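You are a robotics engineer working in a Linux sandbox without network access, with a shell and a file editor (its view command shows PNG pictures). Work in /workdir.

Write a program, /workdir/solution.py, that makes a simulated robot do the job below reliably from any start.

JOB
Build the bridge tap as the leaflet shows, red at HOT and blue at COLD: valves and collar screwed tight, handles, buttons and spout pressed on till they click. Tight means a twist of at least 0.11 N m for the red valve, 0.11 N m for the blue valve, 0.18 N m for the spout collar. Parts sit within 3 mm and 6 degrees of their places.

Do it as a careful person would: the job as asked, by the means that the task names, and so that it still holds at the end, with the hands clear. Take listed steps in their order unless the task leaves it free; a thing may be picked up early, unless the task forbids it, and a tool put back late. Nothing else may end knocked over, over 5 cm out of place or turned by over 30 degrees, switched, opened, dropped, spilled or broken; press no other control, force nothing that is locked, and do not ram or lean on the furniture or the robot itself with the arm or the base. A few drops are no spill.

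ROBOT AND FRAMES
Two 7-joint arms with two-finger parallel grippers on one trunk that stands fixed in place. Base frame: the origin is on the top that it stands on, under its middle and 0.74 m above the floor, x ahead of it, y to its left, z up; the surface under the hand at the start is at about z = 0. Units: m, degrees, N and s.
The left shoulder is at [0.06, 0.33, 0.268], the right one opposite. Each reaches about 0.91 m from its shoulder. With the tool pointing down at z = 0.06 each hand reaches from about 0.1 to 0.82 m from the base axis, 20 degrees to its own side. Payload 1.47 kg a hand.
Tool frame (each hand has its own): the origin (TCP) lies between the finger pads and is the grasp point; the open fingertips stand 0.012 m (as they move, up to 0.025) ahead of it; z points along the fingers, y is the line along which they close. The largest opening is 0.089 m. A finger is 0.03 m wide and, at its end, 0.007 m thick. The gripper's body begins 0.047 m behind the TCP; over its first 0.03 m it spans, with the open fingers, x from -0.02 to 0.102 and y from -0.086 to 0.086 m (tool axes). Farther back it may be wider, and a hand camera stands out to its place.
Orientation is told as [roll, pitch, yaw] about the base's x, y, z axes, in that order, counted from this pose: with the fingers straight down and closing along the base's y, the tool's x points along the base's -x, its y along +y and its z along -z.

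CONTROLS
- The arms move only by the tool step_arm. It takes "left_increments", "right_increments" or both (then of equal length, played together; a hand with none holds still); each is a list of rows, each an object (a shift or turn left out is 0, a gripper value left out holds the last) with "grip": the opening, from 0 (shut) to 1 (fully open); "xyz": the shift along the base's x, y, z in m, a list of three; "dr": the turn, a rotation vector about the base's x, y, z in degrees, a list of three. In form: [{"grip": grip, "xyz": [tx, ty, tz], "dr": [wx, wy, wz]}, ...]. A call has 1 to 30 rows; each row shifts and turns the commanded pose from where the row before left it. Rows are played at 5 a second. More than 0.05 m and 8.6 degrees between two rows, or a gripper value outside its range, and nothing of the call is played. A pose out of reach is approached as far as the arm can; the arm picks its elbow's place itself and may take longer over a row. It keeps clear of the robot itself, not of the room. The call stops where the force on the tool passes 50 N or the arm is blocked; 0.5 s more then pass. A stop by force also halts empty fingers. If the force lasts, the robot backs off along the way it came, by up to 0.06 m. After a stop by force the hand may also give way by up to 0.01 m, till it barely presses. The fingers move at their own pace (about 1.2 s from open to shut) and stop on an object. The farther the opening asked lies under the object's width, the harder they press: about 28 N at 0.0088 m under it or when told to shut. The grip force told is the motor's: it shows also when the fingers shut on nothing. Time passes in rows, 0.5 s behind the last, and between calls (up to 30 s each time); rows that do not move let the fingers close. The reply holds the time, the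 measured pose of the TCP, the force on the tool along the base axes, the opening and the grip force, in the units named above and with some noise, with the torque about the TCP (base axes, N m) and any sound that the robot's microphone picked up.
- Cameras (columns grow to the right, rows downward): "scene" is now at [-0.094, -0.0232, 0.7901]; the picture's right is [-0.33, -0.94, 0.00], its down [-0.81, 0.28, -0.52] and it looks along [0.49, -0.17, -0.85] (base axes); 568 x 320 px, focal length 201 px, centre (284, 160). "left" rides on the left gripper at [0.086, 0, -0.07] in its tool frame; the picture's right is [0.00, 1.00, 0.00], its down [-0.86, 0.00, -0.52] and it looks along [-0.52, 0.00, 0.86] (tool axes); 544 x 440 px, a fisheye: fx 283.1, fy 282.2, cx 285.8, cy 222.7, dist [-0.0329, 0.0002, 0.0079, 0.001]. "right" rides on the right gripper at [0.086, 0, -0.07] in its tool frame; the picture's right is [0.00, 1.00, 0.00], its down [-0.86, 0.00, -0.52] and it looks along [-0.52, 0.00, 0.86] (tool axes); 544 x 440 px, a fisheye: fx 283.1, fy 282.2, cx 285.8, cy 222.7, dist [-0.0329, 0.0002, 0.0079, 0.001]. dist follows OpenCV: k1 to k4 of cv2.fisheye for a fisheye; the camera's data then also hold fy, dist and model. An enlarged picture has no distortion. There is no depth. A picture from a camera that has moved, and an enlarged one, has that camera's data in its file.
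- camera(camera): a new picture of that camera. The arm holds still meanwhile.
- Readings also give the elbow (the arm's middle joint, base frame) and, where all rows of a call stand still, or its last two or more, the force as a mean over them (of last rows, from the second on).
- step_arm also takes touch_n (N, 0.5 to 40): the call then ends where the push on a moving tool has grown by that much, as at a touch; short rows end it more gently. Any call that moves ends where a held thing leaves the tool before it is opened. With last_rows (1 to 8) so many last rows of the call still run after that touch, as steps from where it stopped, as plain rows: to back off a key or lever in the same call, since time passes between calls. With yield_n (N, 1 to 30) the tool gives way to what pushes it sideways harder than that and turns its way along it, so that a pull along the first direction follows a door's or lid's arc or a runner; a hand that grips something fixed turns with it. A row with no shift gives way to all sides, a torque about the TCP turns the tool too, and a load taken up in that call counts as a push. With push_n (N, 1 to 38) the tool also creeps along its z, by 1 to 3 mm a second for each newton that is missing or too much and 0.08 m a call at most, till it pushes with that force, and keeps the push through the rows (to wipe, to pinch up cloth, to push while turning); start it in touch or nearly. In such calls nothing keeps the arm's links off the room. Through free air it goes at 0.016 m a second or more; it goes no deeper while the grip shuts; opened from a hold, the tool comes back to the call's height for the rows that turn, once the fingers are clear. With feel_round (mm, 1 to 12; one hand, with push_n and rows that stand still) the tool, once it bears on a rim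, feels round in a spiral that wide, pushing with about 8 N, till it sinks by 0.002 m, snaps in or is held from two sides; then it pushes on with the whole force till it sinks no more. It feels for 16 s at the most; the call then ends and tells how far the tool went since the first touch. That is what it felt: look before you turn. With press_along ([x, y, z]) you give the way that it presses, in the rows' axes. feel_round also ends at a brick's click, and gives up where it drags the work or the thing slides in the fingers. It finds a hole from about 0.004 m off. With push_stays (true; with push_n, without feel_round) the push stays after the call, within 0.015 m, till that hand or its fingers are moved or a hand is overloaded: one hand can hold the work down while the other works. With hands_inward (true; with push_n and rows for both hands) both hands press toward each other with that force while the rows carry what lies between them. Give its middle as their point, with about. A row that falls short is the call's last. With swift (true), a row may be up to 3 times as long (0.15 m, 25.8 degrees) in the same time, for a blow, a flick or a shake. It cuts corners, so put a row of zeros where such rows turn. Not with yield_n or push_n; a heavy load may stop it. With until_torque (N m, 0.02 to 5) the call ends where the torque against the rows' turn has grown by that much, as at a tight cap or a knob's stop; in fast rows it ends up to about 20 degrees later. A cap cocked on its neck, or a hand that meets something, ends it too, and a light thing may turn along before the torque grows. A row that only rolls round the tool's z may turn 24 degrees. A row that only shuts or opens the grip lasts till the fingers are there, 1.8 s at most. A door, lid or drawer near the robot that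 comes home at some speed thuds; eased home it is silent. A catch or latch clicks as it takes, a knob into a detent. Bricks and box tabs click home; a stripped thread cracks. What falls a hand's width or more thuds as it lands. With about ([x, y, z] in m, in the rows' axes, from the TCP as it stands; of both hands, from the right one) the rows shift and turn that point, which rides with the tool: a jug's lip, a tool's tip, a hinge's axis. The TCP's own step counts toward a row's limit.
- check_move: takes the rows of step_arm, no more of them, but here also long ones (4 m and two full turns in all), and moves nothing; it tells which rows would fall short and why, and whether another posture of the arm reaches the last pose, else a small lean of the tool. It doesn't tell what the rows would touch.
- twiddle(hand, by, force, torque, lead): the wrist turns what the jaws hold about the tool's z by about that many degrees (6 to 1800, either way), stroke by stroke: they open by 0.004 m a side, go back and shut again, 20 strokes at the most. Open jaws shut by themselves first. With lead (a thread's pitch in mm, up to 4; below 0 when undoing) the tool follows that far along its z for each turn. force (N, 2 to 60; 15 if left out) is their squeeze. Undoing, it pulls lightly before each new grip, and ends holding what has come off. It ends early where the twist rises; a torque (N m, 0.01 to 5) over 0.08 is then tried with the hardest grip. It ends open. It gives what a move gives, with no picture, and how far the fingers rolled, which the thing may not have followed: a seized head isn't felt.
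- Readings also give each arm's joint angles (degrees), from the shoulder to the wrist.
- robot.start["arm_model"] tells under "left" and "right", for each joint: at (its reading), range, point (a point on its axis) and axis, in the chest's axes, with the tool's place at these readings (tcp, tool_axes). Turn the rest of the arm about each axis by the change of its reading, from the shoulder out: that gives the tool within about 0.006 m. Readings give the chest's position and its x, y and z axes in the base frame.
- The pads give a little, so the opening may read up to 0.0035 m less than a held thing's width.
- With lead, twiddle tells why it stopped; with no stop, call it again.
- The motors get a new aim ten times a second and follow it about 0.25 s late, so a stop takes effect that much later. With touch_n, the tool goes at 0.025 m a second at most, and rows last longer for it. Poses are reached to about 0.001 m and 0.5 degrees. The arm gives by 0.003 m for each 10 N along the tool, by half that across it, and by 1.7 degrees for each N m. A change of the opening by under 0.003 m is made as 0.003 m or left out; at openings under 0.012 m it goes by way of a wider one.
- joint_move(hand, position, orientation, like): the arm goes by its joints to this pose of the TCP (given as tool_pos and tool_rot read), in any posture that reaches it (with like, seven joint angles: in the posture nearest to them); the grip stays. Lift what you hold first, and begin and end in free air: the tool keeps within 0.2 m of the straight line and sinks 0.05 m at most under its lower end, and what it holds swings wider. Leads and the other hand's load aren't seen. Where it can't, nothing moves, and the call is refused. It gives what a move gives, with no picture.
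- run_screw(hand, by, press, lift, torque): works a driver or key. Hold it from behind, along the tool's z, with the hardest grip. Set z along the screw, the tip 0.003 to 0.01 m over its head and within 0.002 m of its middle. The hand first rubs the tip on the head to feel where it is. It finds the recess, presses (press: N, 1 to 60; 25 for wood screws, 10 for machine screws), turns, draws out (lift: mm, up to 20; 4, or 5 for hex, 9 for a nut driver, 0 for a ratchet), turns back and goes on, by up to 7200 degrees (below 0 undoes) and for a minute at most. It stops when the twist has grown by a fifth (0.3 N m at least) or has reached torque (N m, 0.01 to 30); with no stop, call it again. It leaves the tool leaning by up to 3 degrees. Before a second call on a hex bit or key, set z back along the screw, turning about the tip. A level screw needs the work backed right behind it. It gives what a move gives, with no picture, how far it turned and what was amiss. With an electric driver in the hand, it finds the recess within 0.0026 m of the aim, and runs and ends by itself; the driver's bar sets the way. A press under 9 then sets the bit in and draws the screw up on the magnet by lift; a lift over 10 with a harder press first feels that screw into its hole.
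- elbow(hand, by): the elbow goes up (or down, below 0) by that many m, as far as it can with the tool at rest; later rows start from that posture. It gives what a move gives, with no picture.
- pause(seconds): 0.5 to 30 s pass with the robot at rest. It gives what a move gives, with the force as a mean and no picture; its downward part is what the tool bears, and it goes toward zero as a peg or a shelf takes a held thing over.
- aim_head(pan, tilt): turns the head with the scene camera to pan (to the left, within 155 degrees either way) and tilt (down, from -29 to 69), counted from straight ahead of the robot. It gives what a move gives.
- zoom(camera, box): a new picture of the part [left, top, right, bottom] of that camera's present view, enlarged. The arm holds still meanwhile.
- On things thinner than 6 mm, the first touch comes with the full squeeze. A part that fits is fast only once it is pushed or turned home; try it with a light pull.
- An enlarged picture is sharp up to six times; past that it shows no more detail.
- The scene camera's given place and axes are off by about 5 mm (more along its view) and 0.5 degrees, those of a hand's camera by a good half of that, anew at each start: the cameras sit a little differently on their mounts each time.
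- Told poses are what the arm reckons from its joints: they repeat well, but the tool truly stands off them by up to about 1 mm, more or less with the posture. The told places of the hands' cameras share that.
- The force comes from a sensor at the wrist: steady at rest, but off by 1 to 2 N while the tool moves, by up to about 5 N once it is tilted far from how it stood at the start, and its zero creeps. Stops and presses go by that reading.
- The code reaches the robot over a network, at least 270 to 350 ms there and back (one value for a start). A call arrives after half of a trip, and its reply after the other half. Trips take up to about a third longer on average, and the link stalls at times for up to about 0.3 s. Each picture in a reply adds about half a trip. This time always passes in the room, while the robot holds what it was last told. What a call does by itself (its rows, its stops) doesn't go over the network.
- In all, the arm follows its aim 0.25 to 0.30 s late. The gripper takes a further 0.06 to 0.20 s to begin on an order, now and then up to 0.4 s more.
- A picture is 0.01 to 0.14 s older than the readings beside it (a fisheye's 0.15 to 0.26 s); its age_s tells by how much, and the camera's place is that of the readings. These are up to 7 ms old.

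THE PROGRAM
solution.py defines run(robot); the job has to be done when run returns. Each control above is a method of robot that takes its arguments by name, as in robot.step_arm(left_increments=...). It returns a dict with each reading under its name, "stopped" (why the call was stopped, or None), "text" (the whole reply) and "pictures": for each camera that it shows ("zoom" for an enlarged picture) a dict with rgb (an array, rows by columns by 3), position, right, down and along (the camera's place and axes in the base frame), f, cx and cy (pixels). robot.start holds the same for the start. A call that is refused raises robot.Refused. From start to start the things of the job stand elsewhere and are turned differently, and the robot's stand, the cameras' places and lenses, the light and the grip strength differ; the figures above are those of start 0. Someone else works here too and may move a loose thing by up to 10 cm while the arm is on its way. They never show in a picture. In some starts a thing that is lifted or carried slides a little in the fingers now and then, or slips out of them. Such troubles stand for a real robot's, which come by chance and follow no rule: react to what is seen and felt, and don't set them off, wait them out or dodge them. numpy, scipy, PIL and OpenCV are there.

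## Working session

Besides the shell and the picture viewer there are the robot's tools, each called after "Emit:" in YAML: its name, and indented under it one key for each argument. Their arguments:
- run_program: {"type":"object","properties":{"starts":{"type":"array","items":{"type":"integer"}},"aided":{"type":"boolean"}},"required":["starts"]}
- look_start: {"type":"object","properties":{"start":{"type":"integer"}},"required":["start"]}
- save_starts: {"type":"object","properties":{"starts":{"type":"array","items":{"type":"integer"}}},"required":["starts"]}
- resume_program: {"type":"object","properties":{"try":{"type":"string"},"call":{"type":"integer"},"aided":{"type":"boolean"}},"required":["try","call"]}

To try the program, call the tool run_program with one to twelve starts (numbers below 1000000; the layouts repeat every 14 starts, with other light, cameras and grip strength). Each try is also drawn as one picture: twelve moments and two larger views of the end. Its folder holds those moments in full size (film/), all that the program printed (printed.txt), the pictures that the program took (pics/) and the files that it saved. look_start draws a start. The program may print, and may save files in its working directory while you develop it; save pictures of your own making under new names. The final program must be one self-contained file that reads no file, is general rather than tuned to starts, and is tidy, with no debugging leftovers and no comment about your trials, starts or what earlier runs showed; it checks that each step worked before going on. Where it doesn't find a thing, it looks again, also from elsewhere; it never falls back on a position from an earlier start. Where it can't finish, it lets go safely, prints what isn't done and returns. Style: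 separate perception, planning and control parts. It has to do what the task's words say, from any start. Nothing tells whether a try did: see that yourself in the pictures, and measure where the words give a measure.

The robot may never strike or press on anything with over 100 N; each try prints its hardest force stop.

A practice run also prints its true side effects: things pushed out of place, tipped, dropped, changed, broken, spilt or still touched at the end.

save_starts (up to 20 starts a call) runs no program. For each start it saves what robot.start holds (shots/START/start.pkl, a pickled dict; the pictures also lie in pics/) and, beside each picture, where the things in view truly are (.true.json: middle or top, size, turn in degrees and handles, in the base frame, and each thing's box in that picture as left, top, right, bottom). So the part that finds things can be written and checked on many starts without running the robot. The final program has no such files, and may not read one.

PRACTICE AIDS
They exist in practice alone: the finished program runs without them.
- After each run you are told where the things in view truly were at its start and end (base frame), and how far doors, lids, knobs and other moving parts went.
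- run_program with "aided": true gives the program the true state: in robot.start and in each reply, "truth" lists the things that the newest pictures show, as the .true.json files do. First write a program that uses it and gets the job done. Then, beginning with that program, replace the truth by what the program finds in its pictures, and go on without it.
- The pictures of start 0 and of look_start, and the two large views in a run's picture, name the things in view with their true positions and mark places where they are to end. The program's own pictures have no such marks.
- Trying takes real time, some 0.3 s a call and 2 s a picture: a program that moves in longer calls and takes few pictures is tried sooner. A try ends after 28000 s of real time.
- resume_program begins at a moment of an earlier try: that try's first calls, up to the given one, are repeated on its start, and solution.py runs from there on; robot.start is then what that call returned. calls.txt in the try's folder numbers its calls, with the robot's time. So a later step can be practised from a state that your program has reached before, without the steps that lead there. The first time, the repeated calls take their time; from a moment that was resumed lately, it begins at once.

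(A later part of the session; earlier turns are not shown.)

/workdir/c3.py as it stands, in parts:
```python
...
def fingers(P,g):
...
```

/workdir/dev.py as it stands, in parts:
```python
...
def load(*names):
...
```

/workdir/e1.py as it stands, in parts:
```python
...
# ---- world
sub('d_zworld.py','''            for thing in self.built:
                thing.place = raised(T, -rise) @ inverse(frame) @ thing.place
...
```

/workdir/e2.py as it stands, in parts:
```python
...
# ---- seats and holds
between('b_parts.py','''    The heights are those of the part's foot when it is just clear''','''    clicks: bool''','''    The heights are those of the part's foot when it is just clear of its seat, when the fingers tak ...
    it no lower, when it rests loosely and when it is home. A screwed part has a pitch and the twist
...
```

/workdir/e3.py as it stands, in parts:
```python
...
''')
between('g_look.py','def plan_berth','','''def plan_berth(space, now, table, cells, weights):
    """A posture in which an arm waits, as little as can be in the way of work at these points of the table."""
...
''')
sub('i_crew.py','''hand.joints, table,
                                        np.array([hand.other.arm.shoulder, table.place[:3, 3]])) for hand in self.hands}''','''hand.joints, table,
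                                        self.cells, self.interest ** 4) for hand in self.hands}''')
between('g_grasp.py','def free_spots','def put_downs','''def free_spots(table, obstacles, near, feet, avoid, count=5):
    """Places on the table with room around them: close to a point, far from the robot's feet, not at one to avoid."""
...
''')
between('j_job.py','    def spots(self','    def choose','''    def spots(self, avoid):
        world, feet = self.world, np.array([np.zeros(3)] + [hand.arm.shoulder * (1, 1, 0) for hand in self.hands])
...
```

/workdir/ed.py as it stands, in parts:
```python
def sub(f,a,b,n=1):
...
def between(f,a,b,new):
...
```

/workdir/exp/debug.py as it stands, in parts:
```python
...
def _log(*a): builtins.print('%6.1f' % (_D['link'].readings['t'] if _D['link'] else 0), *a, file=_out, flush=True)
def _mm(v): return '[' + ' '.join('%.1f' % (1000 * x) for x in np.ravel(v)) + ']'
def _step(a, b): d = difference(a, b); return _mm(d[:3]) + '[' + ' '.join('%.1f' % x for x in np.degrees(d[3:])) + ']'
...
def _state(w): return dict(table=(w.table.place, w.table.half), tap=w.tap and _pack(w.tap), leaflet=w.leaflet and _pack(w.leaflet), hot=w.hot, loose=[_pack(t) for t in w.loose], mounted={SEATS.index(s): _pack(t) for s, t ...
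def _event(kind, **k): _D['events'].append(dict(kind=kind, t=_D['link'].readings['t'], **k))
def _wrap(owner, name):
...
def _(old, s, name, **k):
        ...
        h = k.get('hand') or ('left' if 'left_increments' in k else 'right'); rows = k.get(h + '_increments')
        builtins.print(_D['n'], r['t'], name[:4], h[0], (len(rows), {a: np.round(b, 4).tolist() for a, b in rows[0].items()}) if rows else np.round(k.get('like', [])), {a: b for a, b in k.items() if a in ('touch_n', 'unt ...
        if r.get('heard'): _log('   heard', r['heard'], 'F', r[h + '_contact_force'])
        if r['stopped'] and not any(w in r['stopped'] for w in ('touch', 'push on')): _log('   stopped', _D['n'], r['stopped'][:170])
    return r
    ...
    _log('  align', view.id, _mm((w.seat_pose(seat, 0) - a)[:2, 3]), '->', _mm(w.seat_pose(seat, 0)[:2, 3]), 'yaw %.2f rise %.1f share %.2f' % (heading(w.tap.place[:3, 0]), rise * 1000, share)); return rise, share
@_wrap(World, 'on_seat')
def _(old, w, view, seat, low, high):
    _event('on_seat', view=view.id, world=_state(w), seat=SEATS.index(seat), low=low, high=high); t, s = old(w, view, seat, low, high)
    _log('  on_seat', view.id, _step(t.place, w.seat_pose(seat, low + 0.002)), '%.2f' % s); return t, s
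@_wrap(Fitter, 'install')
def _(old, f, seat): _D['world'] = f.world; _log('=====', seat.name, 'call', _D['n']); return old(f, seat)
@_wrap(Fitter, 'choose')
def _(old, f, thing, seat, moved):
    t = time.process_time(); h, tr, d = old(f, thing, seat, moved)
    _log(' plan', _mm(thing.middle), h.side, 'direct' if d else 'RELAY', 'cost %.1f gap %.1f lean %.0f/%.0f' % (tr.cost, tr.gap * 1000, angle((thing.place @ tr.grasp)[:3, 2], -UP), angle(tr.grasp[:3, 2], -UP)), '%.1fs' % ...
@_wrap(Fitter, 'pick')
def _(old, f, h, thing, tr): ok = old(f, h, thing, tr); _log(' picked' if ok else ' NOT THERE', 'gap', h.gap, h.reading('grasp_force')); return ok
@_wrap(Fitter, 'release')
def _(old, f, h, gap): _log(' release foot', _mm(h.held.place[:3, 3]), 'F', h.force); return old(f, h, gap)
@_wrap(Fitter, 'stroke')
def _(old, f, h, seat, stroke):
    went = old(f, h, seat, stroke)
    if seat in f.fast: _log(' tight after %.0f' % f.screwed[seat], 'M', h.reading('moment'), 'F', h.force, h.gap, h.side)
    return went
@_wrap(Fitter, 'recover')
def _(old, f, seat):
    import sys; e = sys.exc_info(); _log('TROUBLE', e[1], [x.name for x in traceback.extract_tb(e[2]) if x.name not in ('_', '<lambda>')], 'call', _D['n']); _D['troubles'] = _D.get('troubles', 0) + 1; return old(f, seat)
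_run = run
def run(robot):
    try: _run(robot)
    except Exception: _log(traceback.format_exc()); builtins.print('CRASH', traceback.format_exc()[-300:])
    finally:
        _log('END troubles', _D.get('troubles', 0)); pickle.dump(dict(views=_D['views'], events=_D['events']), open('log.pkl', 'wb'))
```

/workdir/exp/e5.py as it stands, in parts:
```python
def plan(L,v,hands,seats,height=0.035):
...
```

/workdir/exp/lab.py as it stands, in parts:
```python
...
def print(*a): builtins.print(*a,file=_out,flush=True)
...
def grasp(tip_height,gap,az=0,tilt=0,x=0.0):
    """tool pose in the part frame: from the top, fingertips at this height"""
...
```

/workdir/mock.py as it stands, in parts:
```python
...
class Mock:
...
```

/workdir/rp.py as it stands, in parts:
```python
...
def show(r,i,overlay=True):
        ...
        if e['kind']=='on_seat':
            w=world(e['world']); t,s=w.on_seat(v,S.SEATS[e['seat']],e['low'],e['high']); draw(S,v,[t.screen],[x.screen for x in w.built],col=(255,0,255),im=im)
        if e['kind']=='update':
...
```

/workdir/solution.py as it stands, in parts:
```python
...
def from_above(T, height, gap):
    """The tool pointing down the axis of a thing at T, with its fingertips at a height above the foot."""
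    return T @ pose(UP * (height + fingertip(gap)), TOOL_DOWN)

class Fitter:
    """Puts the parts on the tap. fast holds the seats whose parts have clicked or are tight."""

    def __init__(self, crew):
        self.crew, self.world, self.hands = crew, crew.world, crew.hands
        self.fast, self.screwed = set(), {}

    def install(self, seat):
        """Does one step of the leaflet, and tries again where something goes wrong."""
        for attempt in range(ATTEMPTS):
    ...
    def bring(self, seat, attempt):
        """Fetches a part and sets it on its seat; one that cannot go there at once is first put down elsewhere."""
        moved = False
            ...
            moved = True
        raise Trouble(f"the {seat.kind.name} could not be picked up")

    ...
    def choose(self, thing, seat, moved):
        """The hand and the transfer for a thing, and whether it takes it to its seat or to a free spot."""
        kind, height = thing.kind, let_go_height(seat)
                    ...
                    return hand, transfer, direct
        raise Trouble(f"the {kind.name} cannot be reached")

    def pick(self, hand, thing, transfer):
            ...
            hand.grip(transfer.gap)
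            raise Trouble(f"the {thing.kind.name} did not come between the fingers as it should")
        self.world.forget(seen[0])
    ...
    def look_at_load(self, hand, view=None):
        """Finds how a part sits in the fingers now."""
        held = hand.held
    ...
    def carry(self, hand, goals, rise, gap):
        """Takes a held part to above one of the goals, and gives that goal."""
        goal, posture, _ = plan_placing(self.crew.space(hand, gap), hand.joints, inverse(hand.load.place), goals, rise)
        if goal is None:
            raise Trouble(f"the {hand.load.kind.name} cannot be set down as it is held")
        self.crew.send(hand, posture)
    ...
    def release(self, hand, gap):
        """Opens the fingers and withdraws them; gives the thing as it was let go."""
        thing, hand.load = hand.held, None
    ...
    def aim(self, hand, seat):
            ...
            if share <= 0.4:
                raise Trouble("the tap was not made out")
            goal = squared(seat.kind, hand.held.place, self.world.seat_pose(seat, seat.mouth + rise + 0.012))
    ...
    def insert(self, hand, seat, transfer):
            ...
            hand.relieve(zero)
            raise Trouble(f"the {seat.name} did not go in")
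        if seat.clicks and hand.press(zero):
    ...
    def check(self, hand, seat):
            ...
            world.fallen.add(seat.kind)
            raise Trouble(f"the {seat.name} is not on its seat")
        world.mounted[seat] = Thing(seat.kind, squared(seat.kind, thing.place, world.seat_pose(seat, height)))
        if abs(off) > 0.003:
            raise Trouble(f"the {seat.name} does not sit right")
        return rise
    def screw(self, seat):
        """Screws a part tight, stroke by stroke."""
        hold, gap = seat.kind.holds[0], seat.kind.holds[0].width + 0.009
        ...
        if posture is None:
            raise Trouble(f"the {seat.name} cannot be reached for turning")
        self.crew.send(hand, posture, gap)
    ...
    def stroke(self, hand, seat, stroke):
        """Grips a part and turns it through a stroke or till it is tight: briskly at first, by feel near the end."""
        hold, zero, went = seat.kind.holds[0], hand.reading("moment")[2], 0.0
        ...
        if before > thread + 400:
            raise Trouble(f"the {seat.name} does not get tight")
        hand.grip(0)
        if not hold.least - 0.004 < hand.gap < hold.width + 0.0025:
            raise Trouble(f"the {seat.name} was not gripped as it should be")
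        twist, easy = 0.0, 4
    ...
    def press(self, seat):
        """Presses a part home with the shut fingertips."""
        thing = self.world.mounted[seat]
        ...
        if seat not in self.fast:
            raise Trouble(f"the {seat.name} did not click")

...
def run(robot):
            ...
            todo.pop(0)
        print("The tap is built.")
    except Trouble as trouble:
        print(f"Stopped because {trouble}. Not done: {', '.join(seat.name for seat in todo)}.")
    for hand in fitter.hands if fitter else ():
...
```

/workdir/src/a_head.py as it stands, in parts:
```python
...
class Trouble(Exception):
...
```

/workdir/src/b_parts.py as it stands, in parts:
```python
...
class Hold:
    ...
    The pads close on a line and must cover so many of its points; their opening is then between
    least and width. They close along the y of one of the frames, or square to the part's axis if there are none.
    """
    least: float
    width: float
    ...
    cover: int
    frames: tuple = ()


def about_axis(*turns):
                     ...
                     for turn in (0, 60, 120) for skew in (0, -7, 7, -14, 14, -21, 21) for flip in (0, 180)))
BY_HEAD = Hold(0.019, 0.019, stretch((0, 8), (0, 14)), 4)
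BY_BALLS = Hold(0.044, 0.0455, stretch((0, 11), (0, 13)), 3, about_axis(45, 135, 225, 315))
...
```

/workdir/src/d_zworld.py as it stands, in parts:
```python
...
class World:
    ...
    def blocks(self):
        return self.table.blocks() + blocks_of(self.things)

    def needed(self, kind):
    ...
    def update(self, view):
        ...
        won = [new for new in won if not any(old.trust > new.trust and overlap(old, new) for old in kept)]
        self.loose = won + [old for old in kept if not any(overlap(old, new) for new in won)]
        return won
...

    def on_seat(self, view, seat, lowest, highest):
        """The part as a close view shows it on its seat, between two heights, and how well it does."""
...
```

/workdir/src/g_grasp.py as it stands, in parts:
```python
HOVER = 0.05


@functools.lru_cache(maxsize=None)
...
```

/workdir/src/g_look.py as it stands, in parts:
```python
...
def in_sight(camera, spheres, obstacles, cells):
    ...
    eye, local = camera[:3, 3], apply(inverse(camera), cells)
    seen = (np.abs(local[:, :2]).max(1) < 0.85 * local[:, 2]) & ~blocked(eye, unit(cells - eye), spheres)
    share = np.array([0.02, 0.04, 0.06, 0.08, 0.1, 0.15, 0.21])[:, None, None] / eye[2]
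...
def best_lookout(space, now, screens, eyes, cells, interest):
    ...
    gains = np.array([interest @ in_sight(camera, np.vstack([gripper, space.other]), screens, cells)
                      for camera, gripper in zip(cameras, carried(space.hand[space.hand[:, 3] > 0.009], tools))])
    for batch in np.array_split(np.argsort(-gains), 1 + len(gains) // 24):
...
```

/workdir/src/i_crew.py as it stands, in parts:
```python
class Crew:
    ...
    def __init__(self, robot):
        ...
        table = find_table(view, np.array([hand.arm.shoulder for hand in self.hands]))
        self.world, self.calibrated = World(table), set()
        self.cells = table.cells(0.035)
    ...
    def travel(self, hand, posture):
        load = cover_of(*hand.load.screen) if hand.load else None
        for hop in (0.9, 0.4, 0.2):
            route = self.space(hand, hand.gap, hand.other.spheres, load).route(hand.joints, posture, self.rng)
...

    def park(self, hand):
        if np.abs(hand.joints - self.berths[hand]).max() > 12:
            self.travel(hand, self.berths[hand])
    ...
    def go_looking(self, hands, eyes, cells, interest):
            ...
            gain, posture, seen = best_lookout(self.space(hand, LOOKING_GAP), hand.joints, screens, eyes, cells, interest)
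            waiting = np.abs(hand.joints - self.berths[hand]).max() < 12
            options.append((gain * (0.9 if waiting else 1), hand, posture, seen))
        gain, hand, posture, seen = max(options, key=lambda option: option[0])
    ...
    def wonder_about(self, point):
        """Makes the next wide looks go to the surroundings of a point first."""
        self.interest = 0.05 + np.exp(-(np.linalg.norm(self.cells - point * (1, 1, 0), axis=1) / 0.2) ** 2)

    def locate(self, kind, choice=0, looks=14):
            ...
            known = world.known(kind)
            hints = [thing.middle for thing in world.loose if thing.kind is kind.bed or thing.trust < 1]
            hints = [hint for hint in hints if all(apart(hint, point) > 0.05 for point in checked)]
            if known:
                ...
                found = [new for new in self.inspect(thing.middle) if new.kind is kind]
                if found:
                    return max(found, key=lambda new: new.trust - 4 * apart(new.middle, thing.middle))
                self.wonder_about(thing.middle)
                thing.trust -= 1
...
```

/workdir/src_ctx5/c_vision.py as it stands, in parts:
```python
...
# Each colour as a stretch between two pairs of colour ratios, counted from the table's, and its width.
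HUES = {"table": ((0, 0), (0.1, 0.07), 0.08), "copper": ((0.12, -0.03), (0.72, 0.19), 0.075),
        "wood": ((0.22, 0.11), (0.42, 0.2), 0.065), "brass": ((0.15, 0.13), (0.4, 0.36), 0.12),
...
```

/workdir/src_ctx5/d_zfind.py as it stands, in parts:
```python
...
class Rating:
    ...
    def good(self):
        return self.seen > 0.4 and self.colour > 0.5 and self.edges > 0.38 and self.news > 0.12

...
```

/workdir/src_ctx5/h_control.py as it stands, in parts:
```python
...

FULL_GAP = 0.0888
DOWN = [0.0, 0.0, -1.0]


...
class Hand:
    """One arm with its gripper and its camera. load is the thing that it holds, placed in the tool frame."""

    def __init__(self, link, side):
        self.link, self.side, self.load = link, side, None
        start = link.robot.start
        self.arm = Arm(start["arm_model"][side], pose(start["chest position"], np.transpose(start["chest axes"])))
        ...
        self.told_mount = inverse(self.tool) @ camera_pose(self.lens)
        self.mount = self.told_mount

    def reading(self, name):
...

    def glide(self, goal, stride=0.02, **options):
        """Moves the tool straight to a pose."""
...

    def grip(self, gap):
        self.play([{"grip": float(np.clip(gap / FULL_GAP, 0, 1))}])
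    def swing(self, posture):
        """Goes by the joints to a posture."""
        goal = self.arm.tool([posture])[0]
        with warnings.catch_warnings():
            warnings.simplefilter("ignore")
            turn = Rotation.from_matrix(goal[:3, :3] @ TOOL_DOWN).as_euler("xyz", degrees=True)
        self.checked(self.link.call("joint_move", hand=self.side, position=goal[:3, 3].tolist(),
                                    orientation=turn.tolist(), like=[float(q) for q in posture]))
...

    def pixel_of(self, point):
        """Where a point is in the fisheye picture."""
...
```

```bash
cd /workdir && cat > e4.py <<'E'
from ed import *
# ---------------- control
sub('h_control.py','''FULL_GAP = 0.0888
DOWN = [0.0, 0.0, -1.0]
''','''FULL_GAP = 0.0888
SIDEWAYS_GIVE = np.array([0.0002, 0.0002, 0.0])
''')
sub('h_control.py','''    """One arm with its gripper and its camera. load is the thing that it holds, placed in the tool frame."""
''','''    """One arm with its gripper and its camera.

    target is the pose that the tool was last told, and load the thing that it holds, placed in the tool frame.
    """
''')
sub('h_control.py','self.mount = self.told_mount\n','self.mount, self.target = self.told_mount, self.tool\n')
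between('h_control.py','    def glide(self','    def grip(self','''    def move(self, step, count=1, rest=0, **options):
        """Moves the tool by a step, as nudged takes it, in so many rows and then rests for some more."""
        row = {"xyz": (step[:3] / count).tolist(), "dr": np.degrees(step[3:] / count).tolist()}
        way = nudged(self.target, np.outer(np.linspace(0, 1, 400), step))
        self.target = way[-1]
        stopped = self.play([row] * count + [{}] * rest, **options)
        if stopped:
            self.target = way[np.linalg.norm((way - self.tool) * (0.1, 0.1, 0.1, 1), axis=(1, 2)).argmin()]
        return stopped

    def glide(self, goal, stride=0.02, **options):
        """Moves the tool straight to a pose."""
        lag = difference(self.target, self.tool)
        if np.linalg.norm(lag[:3]) > 0.005 or np.linalg.norm(lag[3:]) > np.radians(4):
            self.target = self.tool
        step = difference(goal, self.target)
        count = max(np.linalg.norm(step[:3]) / stride, np.degrees(np.linalg.norm(step[3:])) / 8)
        return self.move(step, int(np.clip(np.ceil(count), 1, 28)), **options)

    def creep(self, goal):
        """Moves the tool gently to a pose, where nothing should be in its way."""
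        if self.glide(goal, 0.005, touch_n=7):
            raise Trouble(f"the {self.side} hand met something")

    def shift(self, shift):
        self.move(np.r_[shift, 0, 0, 0], rest=2)

    def relieve(self):
        """Takes the strain off the tool, by telling it to be where it is."""
        if np.linalg.norm((self.tool - self.target)[:3, 3]) > 0.0012:
            self.shift((self.tool - self.target)[:3, 3])

    def lower(self, depth):
        """Lowers the tool gently and gives way sideways where its load rubs; true if it got that far."""
        zero, floor = self.force, self.tool[2, 3] - depth
        self.glide(raised(self.target, floor - OVERSHOOT - self.target[2, 3]), 0.003, touch_n=3)
        for _ in range(9):
            force = self.force - zero
            if self.tool[2, 3] < floor + 0.0012:
                break
            self.shift(force * SIDEWAYS_GIVE - UP * np.clip((7 - force[2]) * 0.0004, -0.001, 0.0018))
        return self.tool[2, 3] < floor + 0.002

''')
sub('h_control.py','''        """Goes by the joints to a posture."""
        goal = self.arm.tool([posture])[0]
''','''        """Goes by the joints to a posture; false if the arm took quite another one."""
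        goal = self.arm.tool([posture])[0]
''')
between('h_control.py','        self.checked(self.link.call("joint_move"','    def pixel_of','''        reply = self.link.call("joint_move", hand=self.side, position=goal[:3, 3].tolist(),
                               orientation=turn.tolist(), like=[float(q) for q in posture])
        self.target = goal
        self.checked(reply)
        return np.linalg.norm(self.spheres - self.arm.spheres(posture, self.gap), axis=1).max() < 0.07

    def follow(self, route, hop):
        """Follows a route in hops so short that the joints go straight; false if the arm strayed from it."""
        postures = [posture for a, b in zip(route, route[1:])
                    for posture in np.linspace(a, b, 2 + int(np.abs(b - a) @ JOINT_SWEEP / hop))[1:]]
        followed = all(self.swing(posture) for posture in postures)
        self.play([{}])
        return followed

    def press(self, zero):
        """Presses down harder and harder till something clicks; true if it did."""
        clicks, top = self.link.clicks, self.tool[2, 3]
        for _ in range(18):
            force = self.force - zero
            if self.link.clicks > clicks or np.linalg.norm(force) > 43 or self.tool[2, 3] < top - 0.007:
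                break
            self.shift(force * SIDEWAYS_GIVE * 0.7 - UP * (0.003 if force[2] < 10 else 0.0015))
        self.relieve()
        return self.link.clicks > clicks

    def turn(self, degrees, pitch, pace, **options):
        """Turns the tool clockwise about the vertical, following a thread; gives how far it went."""
        count, before = int(np.ceil(abs(degrees) / pace)), heading(self.tool[:3, 0])
        self.move(np.array([0, 0, -pitch * degrees / 360, 0, 0, -np.radians(degrees)]), count, 2 * (count == 1), **options)
        return degrees / 2 + wrap(before - heading(self.tool[:3, 0]) - degrees / 2)

''')
sub('j_job.py','OVERSHOOT = 0.0015\n','')
sub('g_grasp.py','HOVER = 0.05\n','HOVER = 0.05\nOVERSHOOT = 0.0015\n')
# ---------------- crew
between('i_crew.py','        for hop in (0.9','    def park','''        for hop in (0.9, 0.5, 0.3, 0.2):
            route = self.space(hand, hand.gap, hand.other.spheres, load).route(hand.joints, posture, self.rng)
            with contextlib.suppress(Refusal):
                if route is not None and hand.follow(route, hop):
                    return
        raise Trouble(f"the {hand.side} arm found no way")

    def parked(self, hand):
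        return np.linalg.norm(hand.spheres - hand.arm.spheres(self.berths[hand], hand.gap), axis=1).max() < 0.07

''')
sub('i_crew.py','if np.abs(hand.joints - self.berths[hand]).max() > 12:','if not self.parked(hand):')
sub('i_crew.py','''            waiting = np.abs(hand.joints - self.berths[hand]).max() < 12
            options.append((gain * (0.9 if waiting else 1), hand, posture, seen))''','''            options.append((gain * (0.9 if self.parked(hand) else 1), hand, posture, seen))''')
sub('i_crew.py','self.world, self.calibrated = World(table), set()','self.world, self.calibrated, self.hints = World(table), set(), []')
sub('i_crew.py','''        """Makes the next wide looks go to the surroundings of a point first."""
''','''        """Makes the next search go to the surroundings of a point first."""
        self.hints = [point * (1, 1, 0)]
''')
sub('i_crew.py','''            hints = [thing.middle for thing in world.loose if thing.kind is kind.bed or thing.trust < 1]
''','''            hints = self.hints + [thing.middle for thing in world.loose if thing.kind is kind.bed or thing.trust < 1]
''')
sub('i_crew.py','''                if found:
                    return max''','''                if found:
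                    self.hints = []
                    return max''')
sub('g_look.py','~blocked(eye, unit(cells - eye), spheres)','~blocked(eye, unit(cells - eye), spheres + (0, 0, 0, 0.008))')
sub('g_look.py','carried(space.hand[space.hand[:, 3] > 0.009], tools)','carried(space.hand[space.bulky[len(space.arm.link):]], tools)')
# ---------------- world
sub('d_zworld.py','''        return self.table.blocks() + blocks_of(self.things)
''','''        likely = [thing for thing in self.loose if thing.trust > 0.3 or thing.kind is SPOUT]
        return self.table.blocks() + blocks_of(self.fixed + likely)
''')
sub('d_zworld.py','''        self.loose = won + [old for old in kept if''','''        faint = [old for old in guesses if old.trust > 0.6 and rate(evidence, old).news > 0.25]
        kept += [Thing(old.kind, old.place, old.trust - 0.6) for old in faint]
        self.loose = won + [old for old in kept if''')
between('d_zworld.py','    def on_seat(','','''    def on_seat(self, view, seat, rise):
        """The part as a close view shows it on its seat, upright or askew, and how well it does."""
        leans = [np.radians(lean) * level(way) for lean in (9, 18, 27) for way in range(0, 360, 30)]
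        thing, support = self.best_on_seat(view, seat, rise, [np.zeros(3)])
        if support < 0.45:
            askew, better = self.best_on_seat(view, seat, rise, leans)
            if better > max(support + 0.1, 0.42):
                return askew, better
        return thing, support

    def best_on_seat(self, view, seat, rise, leans):
        shape, period, screens = seat.kind.shape, seat.kind.period, [thing.screen for thing in self.built]
        mouth, best = self.seat_pose(seat, seat.mouth + rise), (0.0, self.seat_pose(seat, seat.rest))
        turns = range(0, period, 15) if period < 360 else range(-45, 46, 15)
        slides = np.arange(-3, 4) * MM
        twists = np.radians(np.arange(-6, 7, 6 if period < 360 else 2) if period else [0])
        depths = np.arange(seat.mouth - seat.home, -0.004, -0.006)
        for lean, turn, depth in itertools.product(leans, turns or [0], depths):
            T = nudged(mouth, np.r_[0, 0, 0, lean]) @ pose(-UP * depth, spin(UP, turn))
            trace = Trace(view, shape, T, screens, most=150)
            if len(trace) >= 10:
                poses = nudged(T, np.array([np.outer(step, T[:3, 2]).ravel() for step in itertools.product(slides, twists)]))
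                support = trace.support(poses, 0.0006).mean(1)
                best = max(best, (support.max(), poses[support.argmax()]), key=lambda found: found[0])
        T, slack = best[1], 1 if len(leans) == 1 else 4
        for _ in range(2):
            trace = Trace(view, shape, T, screens)
            place = freed(T, np.diag((0.0003 * slack, 0.0003 * slack, 0.002)),
                          [(slack, 0, 0), (0, slack, 0)] + [UP * 3] * (period > 0))
            T = fit([trace], *place, (0.0015, 0.001, 0.0006))[0]
        return Thing(seat.kind, raised(T, -rise)), float(trace.support(T, 0.0006).mean()) if len(trace) else 0.0


''')
sub('c_vision.py','"copper": ((0.12, -0.03), (0.72, 0.19), 0.075)','"copper": ((0.12, -0.015), (0.72, 0.215), 0.09)')
sub('d_zfind.py','''        return self.seen > 0.4 and self.colour > 0.5 and self.edges > 0.38 and self.news > 0.12''','''        return (self.seen > 0.4 and self.edges > 0.38 and self.news > 0.12
                and (self.colour > 0.5 or self.colour > 0.35 and self.edges > 0.55))''')
sub('b_parts.py','''part's axis if there are none.
    """''','''part's axis if there are none.
    A firm hold lets the part be pressed home in the fingers.
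    """''')
sub('b_parts.py','    frames: tuple = ()\n','    frames: tuple = ()\n    firm: bool = True\n')
sub('b_parts.py','stretch((0, 8), (0, 14)), 4)','stretch((0, 8), (0, 14)), 4, firm=False)')
E
python3 e4.py
cat > src/j_job.py <<'E'
# ======================================================================
# THE JOB
# ======================================================================

ATTEMPTS = 7
PLAY, LEAST_PLAY = 0.012, 0.007
CLEAR = 0.035
# Where a part is aimed, one try after another: mm off its seat along the line of sight and across it.
AIMS = ((0, 0), (0, 0), (-1.4, 0), (1.4, 0), (0, 1.2), (0, -1.2))


def matched(kind, T, model):
    """The pose model, turned about its axis as near to T as the look of a thing of this kind allows."""
    off = heading((model[:3, :3].T @ T[:3, :3])[:, 0])
    return model @ turned(UP, off - wrap(off, kind.period) if kind.period > 60 else off)


def from_above(T, height, gap):
    """The tool pointing down the axis of a thing at T, with its fingertips at a height above the foot."""
    return T @ pose(UP * (height + fingertip(gap)), TOOL_DOWN)


class Fitter:
    """Puts the parts on the tap.

    fast holds the seats whose parts have clicked or are tight, screwed how far each part was turned,
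    and setbacks what has come of each way to fetch a part, so that another is tried.
    """

    def __init__(self, crew):
        self.crew, self.world, self.hands = crew, crew.world, crew.hands
        self.fast, self.screwed, self.setbacks = set(), collections.Counter(), collections.Counter()

    def install(self, seat):
        """Does one step of the leaflet, and tries again where something goes wrong."""
        for attempt in range(ATTEMPTS):
            try:
                if attempt:
                    self.review(seat)
                if seat not in self.world.mounted:
                    self.bring(seat, attempt)
                if seat.pitch and seat not in self.fast:
                    self.screw(seat)
                if seat.clicks and seat not in self.fast:
                    self.press(seat)
                return
            except Trouble as trouble:
                last = trouble
                self.recover()
        raise last

    # ---- Fetching ----

    def bring(self, seat, attempt):
        """Fetches a part and sets it on its seat; one that cannot go there at once is first put down elsewhere."""
        for _ in range(6):
            thing = self.crew.locate(seat.kind, attempt)
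            hand, transfer, direct = self.choose(thing, seat)
            self.setbacks[seat, hand, direct] += 0.7
            self.crew.send(hand, transfer.posture, transfer.gap)
            seen = self.found_again(hand, thing, transfer)
            if seen is None:
                self.crew.wonder_about(thing.middle)
                continue
            self.pick(hand, seen, transfer)
            if direct:
                return self.insert(hand, seat, transfer)
            self.put_down(hand, transfer.goals, transfer.gap)
            self.setbacks.update({(seat, either, False): 2 for either in self.hands})
        raise Trouble(f"the {seat.kind.name} could not be picked up")

    def spots(self, avoid):
        world, feet = self.world, np.array([np.zeros(3)] + [hand.arm.shoulder * (1, 1, 0) for hand in self.hands])
        obstacles = Obstacles(blocks_of(world.things) + [(pose(foot), (0, 0, 0.3), 0.13) for foot in feet])
        return free_spots(world.table, obstacles, world.tap.place[:3, 3], feet, avoid * (1, 1, 0))

    def goals(self, seat):
        return alike(seat.kind, self.world.seat_pose(seat, seat.carried - OVERSHOOT))

    def transfers(self, thing, holds, goal_sets, rise, fine):
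        """The ways in which the hands can take a thing to the first set of goals that is within their reach."""
        for goals in goal_sets:
            found = [(hand, plan_transfer(self.crew.space(hand, hold.width + (LEAST_PLAY if fine else PLAY)),
                                          hand.joints, thing, hold, goals, rise, fine))
                     for hand, hold in itertools.product(self.hands, holds)]
            if any(transfer.hold for _, transfer in found):
                return found
        return []

    def choose(self, thing, seat):
        """The hand and the transfer for a thing, and whether it takes it to its seat or to a free spot."""
        kind, best, least = thing.kind, None, np.inf
        for fine, direct in itertools.product((False, True), (True, False)):
            extra = {hand: 1.5 * fine + 2.2 * (not direct) + self.setbacks[seat, hand, direct] for hand in self.hands}
            if least < min(extra.values()) + 1.3:
                continue
            if direct:
                found = self.transfers(thing, kind.holds[:1], [self.goals(seat)], seat.mouth + CLEAR - seat.carried, fine)
            else:
                found = self.transfers(thing, kind.holds, put_downs(kind, self.spots(thing.middle)), HOVER, fine)
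            for hand, transfer in found:
                if transfer.cost + extra[hand] < least:
                    best, least = (hand, transfer, direct), transfer.cost + extra[hand]
        if best is None:
            raise Trouble(f"the {kind.name} cannot be reached")
        return best

    def found_again(self, hand, thing, transfer):
        """A thing as the hand above it sees it; None if it has been moved or is no longer free to take."""
        view = hand.look(thing.middle, max(0.07, thing.kind.shape.radius))
        for seen in self.world.update(view):
            if (seen.kind is thing.kind and np.linalg.norm(seen.middle - thing.middle) < 0.012
                    and angle(seen.place[:3, 2], thing.place[:3, 2]) < 15):
                seen.place = matched(seen.kind, thing.place, seen.place)
                room = self.crew.space(hand, transfer.gap).hand_clearance((seen.place @ transfer.grasp)[None])[0]
                return seen if room > -0.0012 else None
        return None

    def pick(self, hand, thing, transfer):
        """Takes a thing up."""
        tool, hold = thing.place @ transfer.grasp, transfer.hold
        hand.glide(backed(tool))
        hand.creep(tool)
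        hand.grip(0)
        if not hold.fits(hand.gap):
            hand.grip(transfer.gap)
            raise Trouble(f"the {thing.kind.name} did not come between the fingers as it should")
        self.world.forget(thing)
        place = inverse(hand.tool) @ thing.place
        place[1, 3] -= apply(place, hold.line.mean(0))[1] if hold is not BY_PIPE else apply(place, hold.line[0])[1]
        hand.load = Thing(thing.kind, place)
        way = thing.place[:3, 2] if thing.place[2, 2] > 0.8 else UP
        hand.glide(shifted(hand.target, way * HOVER), 0.012)
        self.look_at_load(hand)

    def look_at_load(self, hand, view=None):
        """Finds how a part sits in the fingers now."""
        held = hand.held
        view = view or hand.look(apply(held.place, UP * 0.02) if held.kind is SPOUT else held.middle, 0.045)
        tool = view.screens[0][1]
        thing, share = in_fingers(view, Thing(held.kind, tool @ hand.load.place), tool)
        if share > 0.4:
            hand.load = Thing(held.kind, inverse(tool) @ thing.place)

    # ---- Setting down ----

    def carry(self, hand, goals, rise, gap):
        """Takes a held part to above one of the goals, and gives that goal."""
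        goal, posture, _ = plan_placing(self.crew.space(hand, gap), hand.joints, inverse(hand.load.place), goals, rise)
        if goal is None:
            raise Trouble(f"the {hand.load.kind.name} cannot be set down as it is held")
        self.crew.send(hand, posture)
        return goal

    def release(self, hand, gap):
        """Opens the fingers and withdraws them; gives the thing as it was let go."""
        hand.relieve()
        thing, hand.load = hand.held, None
        hand.grip(gap)
        hand.creep(backed(hand.target, 0.025))
        hand.glide(backed(hand.target, 0.025))
        return thing

    def put_down(self, hand, goals, gap):
        goal = self.carry(hand, goals, HOVER, gap)
        self.look_at_load(hand)
        tool = goal @ inverse(hand.load.place)
        hand.glide(raised(tool, 0.02))
        hand.glide(raised(tool, -0.002), 0.003, touch_n=3)
        thing = self.release(hand, gap)
        self.world.loose.append(Thing(thing.kind, thing.place, 1.0))
        if thing.place[2, 2] < 0.95:
            self.world.fallen.add(thing.kind)

    def aim(self, hand, seat, offset):
        """Lines a held part up just above its seat, or an offset from there; gives how much higher the seat seems."""
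        for _ in range(4):
            mouth = self.world.seat_pose(seat, seat.mouth)[:3, 3]
            view = hand.look((hand.held.place[:3, 3] + mouth) / 2 + UP * 0.006, 0.055)
            self.look_at_load(hand, view)
            rise, share = self.world.align(view, seat, [hand.held.screen])
            if share <= 0.4:
                raise Trouble("the tap was not made out")
            goal = matched(seat.kind, hand.held.place, self.world.seat_pose(seat, seat.mouth + rise + 0.012))
            goal = shifted(goal, spin(UP, heading(mouth - view.eye)) @ np.r_[offset, 0] * MM)
            step = difference(goal, hand.held.place)
            hand.glide(goal @ inverse(hand.load.place), 0.01)
            if np.linalg.norm(step[:3]) < 0.003 and np.linalg.norm(step[3:]) < np.radians(3):
                break
        return rise

    def insert(self, hand, seat, transfer):
        """Sets a held part on its seat, and presses it home if it clicks and is held firmly enough."""
        self.carry(hand, transfer.goals, seat.mouth + CLEAR - seat.carried, transfer.gap)
        hand.creep(raised(hand.target, -0.012))
        for offset in AIMS:
            rise = self.aim(hand, seat, offset)
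            zero, height = hand.force, hand.target[2, 3]
            if hand.lower(hand.held.place[2, 3] - rise - seat.carried):
                break
            hand.relieve()
            hand.glide(raised(hand.target, height - hand.target[2, 3]), 0.005)
        else:
            raise Trouble(f"the {seat.name} did not go in")
        if seat.clicks and transfer.hold.firm and hand.press(zero):
            self.fast.add(seat)
        self.release(hand, transfer.gap)
        self.check(hand, seat)

    # ---- Checking ----

    def see(self, hand, seat):
        """The part on a seat as a hand sees it from where it is, or None, and how much higher the seat seems.

        A part that sits right counts as mounted from then on.
        """
        world = self.world
        height = seat.home if seat in self.fast else max(seat.home, seat.rest - self.screwed[seat] / 360 * seat.pitch)
        world.mounted.pop(seat, None)
        place = world.seat_pose(seat, height)
        view = hand.look(apply(place, UP * 0.015), 0.06)
        rise, _ = world.align(view, seat, [(seat.kind.shape, place)])
        thing, support = world.on_seat(view, seat, rise)
        if support < 0.33:
            thing = Thing(seat.kind, place) if seat in self.fast else None
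        if thing and seat.home - 0.003 < thing.place[2, 3] < height + 0.003 and angle(thing.place[:3, 2], UP) < 6:
            world.mounted[seat] = Thing(seat.kind, matched(seat.kind, thing.place, world.seat_pose(seat, height)))
        return thing, rise

    def check(self, hand, seat):
        """Makes sure that a part sits right; gives how much higher its seat seems to the hand."""
        thing, rise = self.see(hand, seat)
        if seat not in self.world.mounted:
            raise Trouble(f"the {seat.name} " + ("does not sit right" if thing else "is not on its seat"))
        return rise

    def visit(self, seat, tools, gap):
        """Takes the hand that does it best to above one of these tool poses; gives it and the pose."""
        plans = [(hand, *self.crew.space(hand, gap).postures([[raised(T, HOVER), T] for T in tools], hand.joints))
                 for hand in self.hands]
        hand, postures, costs = min(plans, key=lambda plan: plan[2].min())
        if not np.isfinite(costs).any():
            raise Trouble(f"the place of the {seat.name} cannot be reached")
        self.crew.send(hand, postures[costs.argmin()], gap)
        return hand, tools[costs.argmin()]

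    def review(self, seat):
        """After trouble: looks at a seat anew, and lifts a part that is askew there and sets it in again."""
        place, first = self.world.seat_pose(seat, seat.mouth), self.crew.rng.uniform(0, 360)
        top = seat.kind.shape.cloud[:, 2].max()
        tools = [from_above(place @ turned(UP, first + turn), top + 0.005, 0) for turn in (0, 120, 240)]
        thing, _ = self.see(self.visit(seat, tools, 0.05)[0], seat)
        if seat in self.world.mounted:
            return
        if thing is None:
            self.screwed[seat] = 0
            self.world.fallen.add(seat.kind)
        elif seat in self.fast or self.screwed[seat] > 180:
            self.world.mounted[seat] = thing
        else:
            self.world.loose.append(Thing(seat.kind, thing.place, 1.0))
            thing = self.world.loose[-1]
            try:
                hand, transfer, direct = self.choose(thing, seat)
                self.crew.send(hand, transfer.posture, transfer.gap)
                self.pick(hand, thing, transfer)
            finally:
                self.world.forget(thing)
            if direct:
                self.insert(hand, seat, transfer)
            else:
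                self.put_down(hand, transfer.goals, transfer.gap)

    # ---- Fastening ----

    def screw(self, seat):
        """Screws a part tight, stroke by stroke."""
        hold, gap = seat.kind.holds[0], seat.kind.holds[0].width + 0.009
        height, step = (0.0225, 60) if seat.kind.period else (0.01, 20)

        def grips(rise):
            place = raised(self.world.mounted[seat].place, rise)
            return np.array([from_above(place @ turned(UP, turn), height, hold.least) for turn in range(0, 360, step)])

        plans = [(hand, *plan_strokes(self.crew.space(hand, gap), hand.joints, grips(0))) for hand in self.hands]
        hand, _, posture, stroke = min(plans, key=lambda plan: plan[1])
        if posture is None:
            raise Trouble(f"the {seat.name} cannot be reached for turning")
        self.crew.send(hand, posture, gap)
        options = grips(self.check(hand, seat))
        grip = options[(options[:, :3, 0] @ hand.tool[:3, 0]).argmax()]
        if not seat.kind.period:
            grip = pose(grip[:3, 3], axes_from(-UP, hand.tool[:3, 0]))
        hand.glide(raised(grip, 0.035))
        hand.creep(grip)
        while seat not in self.fast:
            went = self.stroke(hand, seat, stroke)
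            hand.grip(gap)
            if seat not in self.fast:
                hand.turn(-went, 0, 24)
        hand.glide(raised(hand.target, HOVER), 0.01)
        self.check(hand, seat)

    def stroke(self, hand, seat, stroke):
        """Grips a part and turns it through a stroke or till it is tight: briskly at first, by feel near the end."""
        zero, went = hand.reading("moment")[2], 0.0
        thread, before = (seat.rest - seat.home) / seat.pitch * 360, self.screwed[seat]
        if before > thread + 400:
            self.screwed[seat] = 0
            raise Trouble(f"the {seat.name} does not get tight")
        hand.grip(0)
        if not seat.kind.holds[0].fits(hand.gap):
            raise Trouble(f"the {seat.name} was not gripped as it should be")
        twist, easy = 0.0, 4
        while went < stroke - 2.5 and seat not in self.fast:
            free = min(stroke, thread - 60 - before) - went
            if free > 15 and easy >= 4:
                went, easy = went + hand.turn(free, seat.pitch, 20, until_torque=0.1), 0
            else:
                step = 5 if twist < 0.05 else 3 if twist < seat.tight else 1.2
                went += hand.turn(min(stroke - went, step), seat.pitch, 20)
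                twist = hand.reading("moment")[2] - zero
                easy = easy + 1 if twist < 0.05 else 0
            self.screwed[seat] = before + went
            if twist > 2.4 * seat.tight:
                self.fast.add(seat)
        return went

    def press(self, seat):
        """Presses a part home with the shut fingertips."""
        thing = self.world.mounted[seat]
        top = thing.kind.shape.cloud[:, 2].max()
        at = thing.place @ pose((0.05 if seat.kind is SPOUT else 0, 0, 0))
        hand, tool = self.visit(seat, [from_above(at @ turned(UP, turn), top + 0.003, 0) for turn in range(0, 360, 30)], 0)
        rise, zero = self.check(hand, seat), hand.force
        tool = shifted(tool, self.world.mounted[seat].place[:3, 3] - thing.place[:3, 3] + UP * rise)
        hand.glide(raised(tool, 0.005))
        hand.glide(raised(tool, -0.008), 0.003, touch_n=4)
        if hand.press(zero):
            self.fast.add(seat)
        hand.glide(raised(tool, HOVER))
        self.check(hand, seat)
        if seat not in self.fast:
            raise Trouble(f"the {seat.name} did not click")

    # ---- Getting out of trouble ----

    def recover(self):
        """Gets the hands free and clear of things, and sets down what they still hold."""
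        for hand in self.hands:
            for _ in range(3):
                with contextlib.suppress(Trouble):
                    self.free(hand)
                    break

    def free(self, hand):
        load, hand.load = hand.load, None
        hand.play([{}] * 5)
        if load and hand.empty:
            self.world.fallen.add(load.kind)
            self.crew.wonder_about(hand.tool[:3, 3])
        elif load:
            hand.load = load
        elif hand.reading("grasp_force") > 5 and not hand.empty:
            hand.grip(hand.gap + LEAST_PLAY)
        if self.crew.space(hand, hand.gap).hand_clearance(hand.tool[None])[0] < 0.02:
            hand.glide(raised(hand.tool, HOVER) if hand.load else backed(hand.tool), 0.005, touch_n=15)
        if hand.load:
            self.look_at_load(hand)
            goals = np.vstack(list(put_downs(load.kind, self.spots(np.zeros(3))))[:2])
            self.put_down(hand, goals, hand.gap + PLAY)


def run(robot):
    todo, fitter = list(SEATS), None
    try:
        fitter = Fitter(Crew(robot))
        fitter.crew.survey()
        while todo:
            fitter.install(todo[0])
            todo.pop(0)
        print("The tap is built.")
    except Trouble as trouble:
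        print(f"Stopped because {trouble}. Not done: {', '.join(seat.name for seat in todo)}.")
    for hand in fitter.hands if fitter else ():
        with contextlib.suppress(Trouble):
            fitter.crew.park(hand)
E
python3 - <<'E'
from ed import *
sub('b_parts.py','''    firm: bool = True
''','''    firm: bool = True

    def fits(self, gap):
        """Whether fingers that have shut to this opening hold the part as they should."""
        return self.least - 0.004 < gap < self.width + 0.0025
''')
s=open('exp/debug.py').read()
i=s.index("@_wrap(World, 'on_seat')"); j=s.index("_run = run")
s=s[:i]+'''@_wrap(World, 'on_seat')
def _(old, w, view, seat, rise):
    _event('on_seat', view=view.id, world=_state(w), seat=SEATS.index(seat), rise=rise); t, s = old(w, view, seat, rise)
    _log('  on_seat', view.id, _step(t.place, w.seat_pose(seat, seat.home)), '%.2f' % s); return t, s
@_wrap(Fitter, 'install')
def _(old, f, seat): _D['world'] = f.world; _D['seat'] = seat; _log('=====', seat.name, 'call', _D['n']); return old(f, seat)
@_wrap(Fitter, 'choose')
def _(old, f, thing, seat):
    t = time.process_time(); h, tr, d = old(f, thing, seat)
    _log(' plan', _mm(thing.middle), h.side, 'direct' if d else 'RELAY', 'cost %.1f gap %.1f lean %.0f/%.0f' % (tr.cost, tr.gap * 1000, angle((thing.place @ tr.grasp)[:3, 2], -UP), angle(tr.grasp[:3, 2], -UP)), '%.1fs' % (time.process_time() - t)); return h, tr, d
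@_wrap(Fitter, 'found_again')
def _(old, f, h, thing, tr):
    seen = old(f, h, thing, tr); _log(' again', _step(seen.place, thing.place)) if seen else _log(' NOT THERE'); return seen
@_wrap(Fitter, 'pick')
def _(old, f, h, thing, tr): old(f, h, thing, tr); _log(' picked gap', h.gap, h.reading('grasp_force'))
@_wrap(Hand, 'lower')
def _(old, h, depth):
    z, a, n = h.force, h.held.place[:3, 3], _D['n']; ok = old(h, depth); b = h.held.place[:3, 3]; c = (h.tool @ h.mount)[:3, 3]
    _log(' lower' if ok else ' STUCK', h.side[0], 'steps', _D['n'] - n - 1, 'foot', _mm(b), 'off', _mm((b - _D['world'].seat_pose(_D['seat'], _D['seat'].carried)[:3, 3]) @ spin(UP, heading(b - c))), 'F', np.round((h.force - z) @ spin(UP, heading(b - c)), 1)); return ok
@_wrap(Hand, 'press')
def _(old, h, zero): ok = old(h, zero); _log(' pressed' if ok else ' NO CLICK', _mm(h.tool[:3, 3]), h.force); return ok
@_wrap(Hand, 'swing')
def _(old, h, q):
    ok = old(h, q)
    if not ok: _log('STRAYED', h.side, np.round(q), np.round(h.joints))
    return ok
@_wrap(Space, 'route')
def _(old, s, a, b, rng):
    t = time.process_time(); way = old(s, a, b, rng); t = time.process_time() - t
    if way is None or t > 3: _log('NOWAY' if way is None else ' slow route', np.round(a), np.round(b), '%.1fs' % t, s.clearance(np.array([a, b])))
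    return way
@_wrap(Fitter, 'stroke')
def _(old, f, h, seat, stroke):
    went = old(f, h, seat, stroke)
    if seat in f.fast: _log(' tight after %.0f' % f.screwed[seat], 'M', h.reading('moment'), 'F', h.force, h.gap, h.side)
    return went
@_wrap(Fitter, 'recover')
def _(old, f):
    import sys; e = sys.exc_info(); _log('TROUBLE', e[1], [x.name for x in traceback.extract_tb(e[2]) if x.name not in ('_', '<lambda>')], 'call', _D['n']); _D['troubles'] = _D.get('troubles', 0) + 1
    if _D['troubles'] > 8: raise SystemError('too many troubles')
    return old(f)
'''+s[j:]
s=s.replace("r[h + '_tool_rot'], 'F'","r[h + '_tool_rot'], 'lag', _step(next(x for x in s.hands if x.side == h).tool, next(x for x in s.hands if x.side == h).target), 'F'")
s=s.replace("not any(w in r['stopped'] for w in ('touch', 'push on'))","not any(w in r['stopped'] for w in ('as was asked', 'push on'))")
open('exp/debug.py','w').write(s)
s=open('rp.py').read().replace("e['low'],e['high']","e['rise']"); open('rp.py','w').write(s)
E
./mk.sh exp/debug.py; export OMP_NUM_THREADS=1 OPENBLAS_NUM_THREADS=1; (python3 t10.py 16 17 18 19 20 > o1.txt 2>&1 &  python3 t10.py 21 22 23 24 25 29 > o2.txt 2>&1; wait); cat o1.txt o2.txt | grep -v "^    [12]" | cut -c1-220
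```

```text
16 (array([ 0.2295, -0.2488]), np.float64(-0.1), 1, array([-0.8,  0.8, -0.2])) 3.4s
    3 1.7s ['WRONG blue index button d=6 a=0/91 t=1.66', 'WRONG red index button d=272 a=0/78 t=0.37', 'MISS red valve']
17 (array([ 0.3373, -0.2973]), np.float64(44.8), 1, array([ 1.1,  1.9, -0.5])) 3.5s
    3 1.8s []
18 (array([ 0.2296, -0.0506]), np.float64(-0.1), 1, array([ 1.2, -1. ,  0.1])) 3.0s
    3 1.8s []
19 (array([ 0.2319, -0.1496]), np.float64(0.1), 1, array([ 0.5, -1.4,  0.3])) 3.5s
    3 2.2s ['WRONG swan neck spout d=11 a=2/6 t=0.43']
20 (array([ 0.229 , -0.0499]), np.float64(0.1), 1, array([ 0.5, -1.8,  0.2])) 3.6s
    3 2.3s []
21 (array([ 0.2301, -0.2505]), np.float64(-0.1), 1, array([ 0.9,  1.1, -0.1])) 3.7s
    3 2.2s []
22 (array([ 0.3395, -0.2967]), np.float64(45.0), 1, array([1.2, 0.6, 0.3])) 3.3s
    3 1.6s []
23 (array([ 0.2289, -0.2502]), np.float64(0.1), 1, array([ 1.4, -0.6, -0.3])) 2.8s
    3 2.8s []
24 (array([ 0.2308, -0.0511]), np.float64(0.1), 1, array([ 2.2, -1.6, -0.2])) 3.6s
    3 1.6s []
25 (array([ 0.2298, -0.25  ]), np.float64(-0.1), 1, array([0.6, 1. , 0.1])) 3.6s
    3 3.1s []
29 (array([ 0.2301, -0.05  ]), np.float64(1.1), 1, array([-1.3, -0.4,  0.7])) 5.0s
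    3 2.5s []
```

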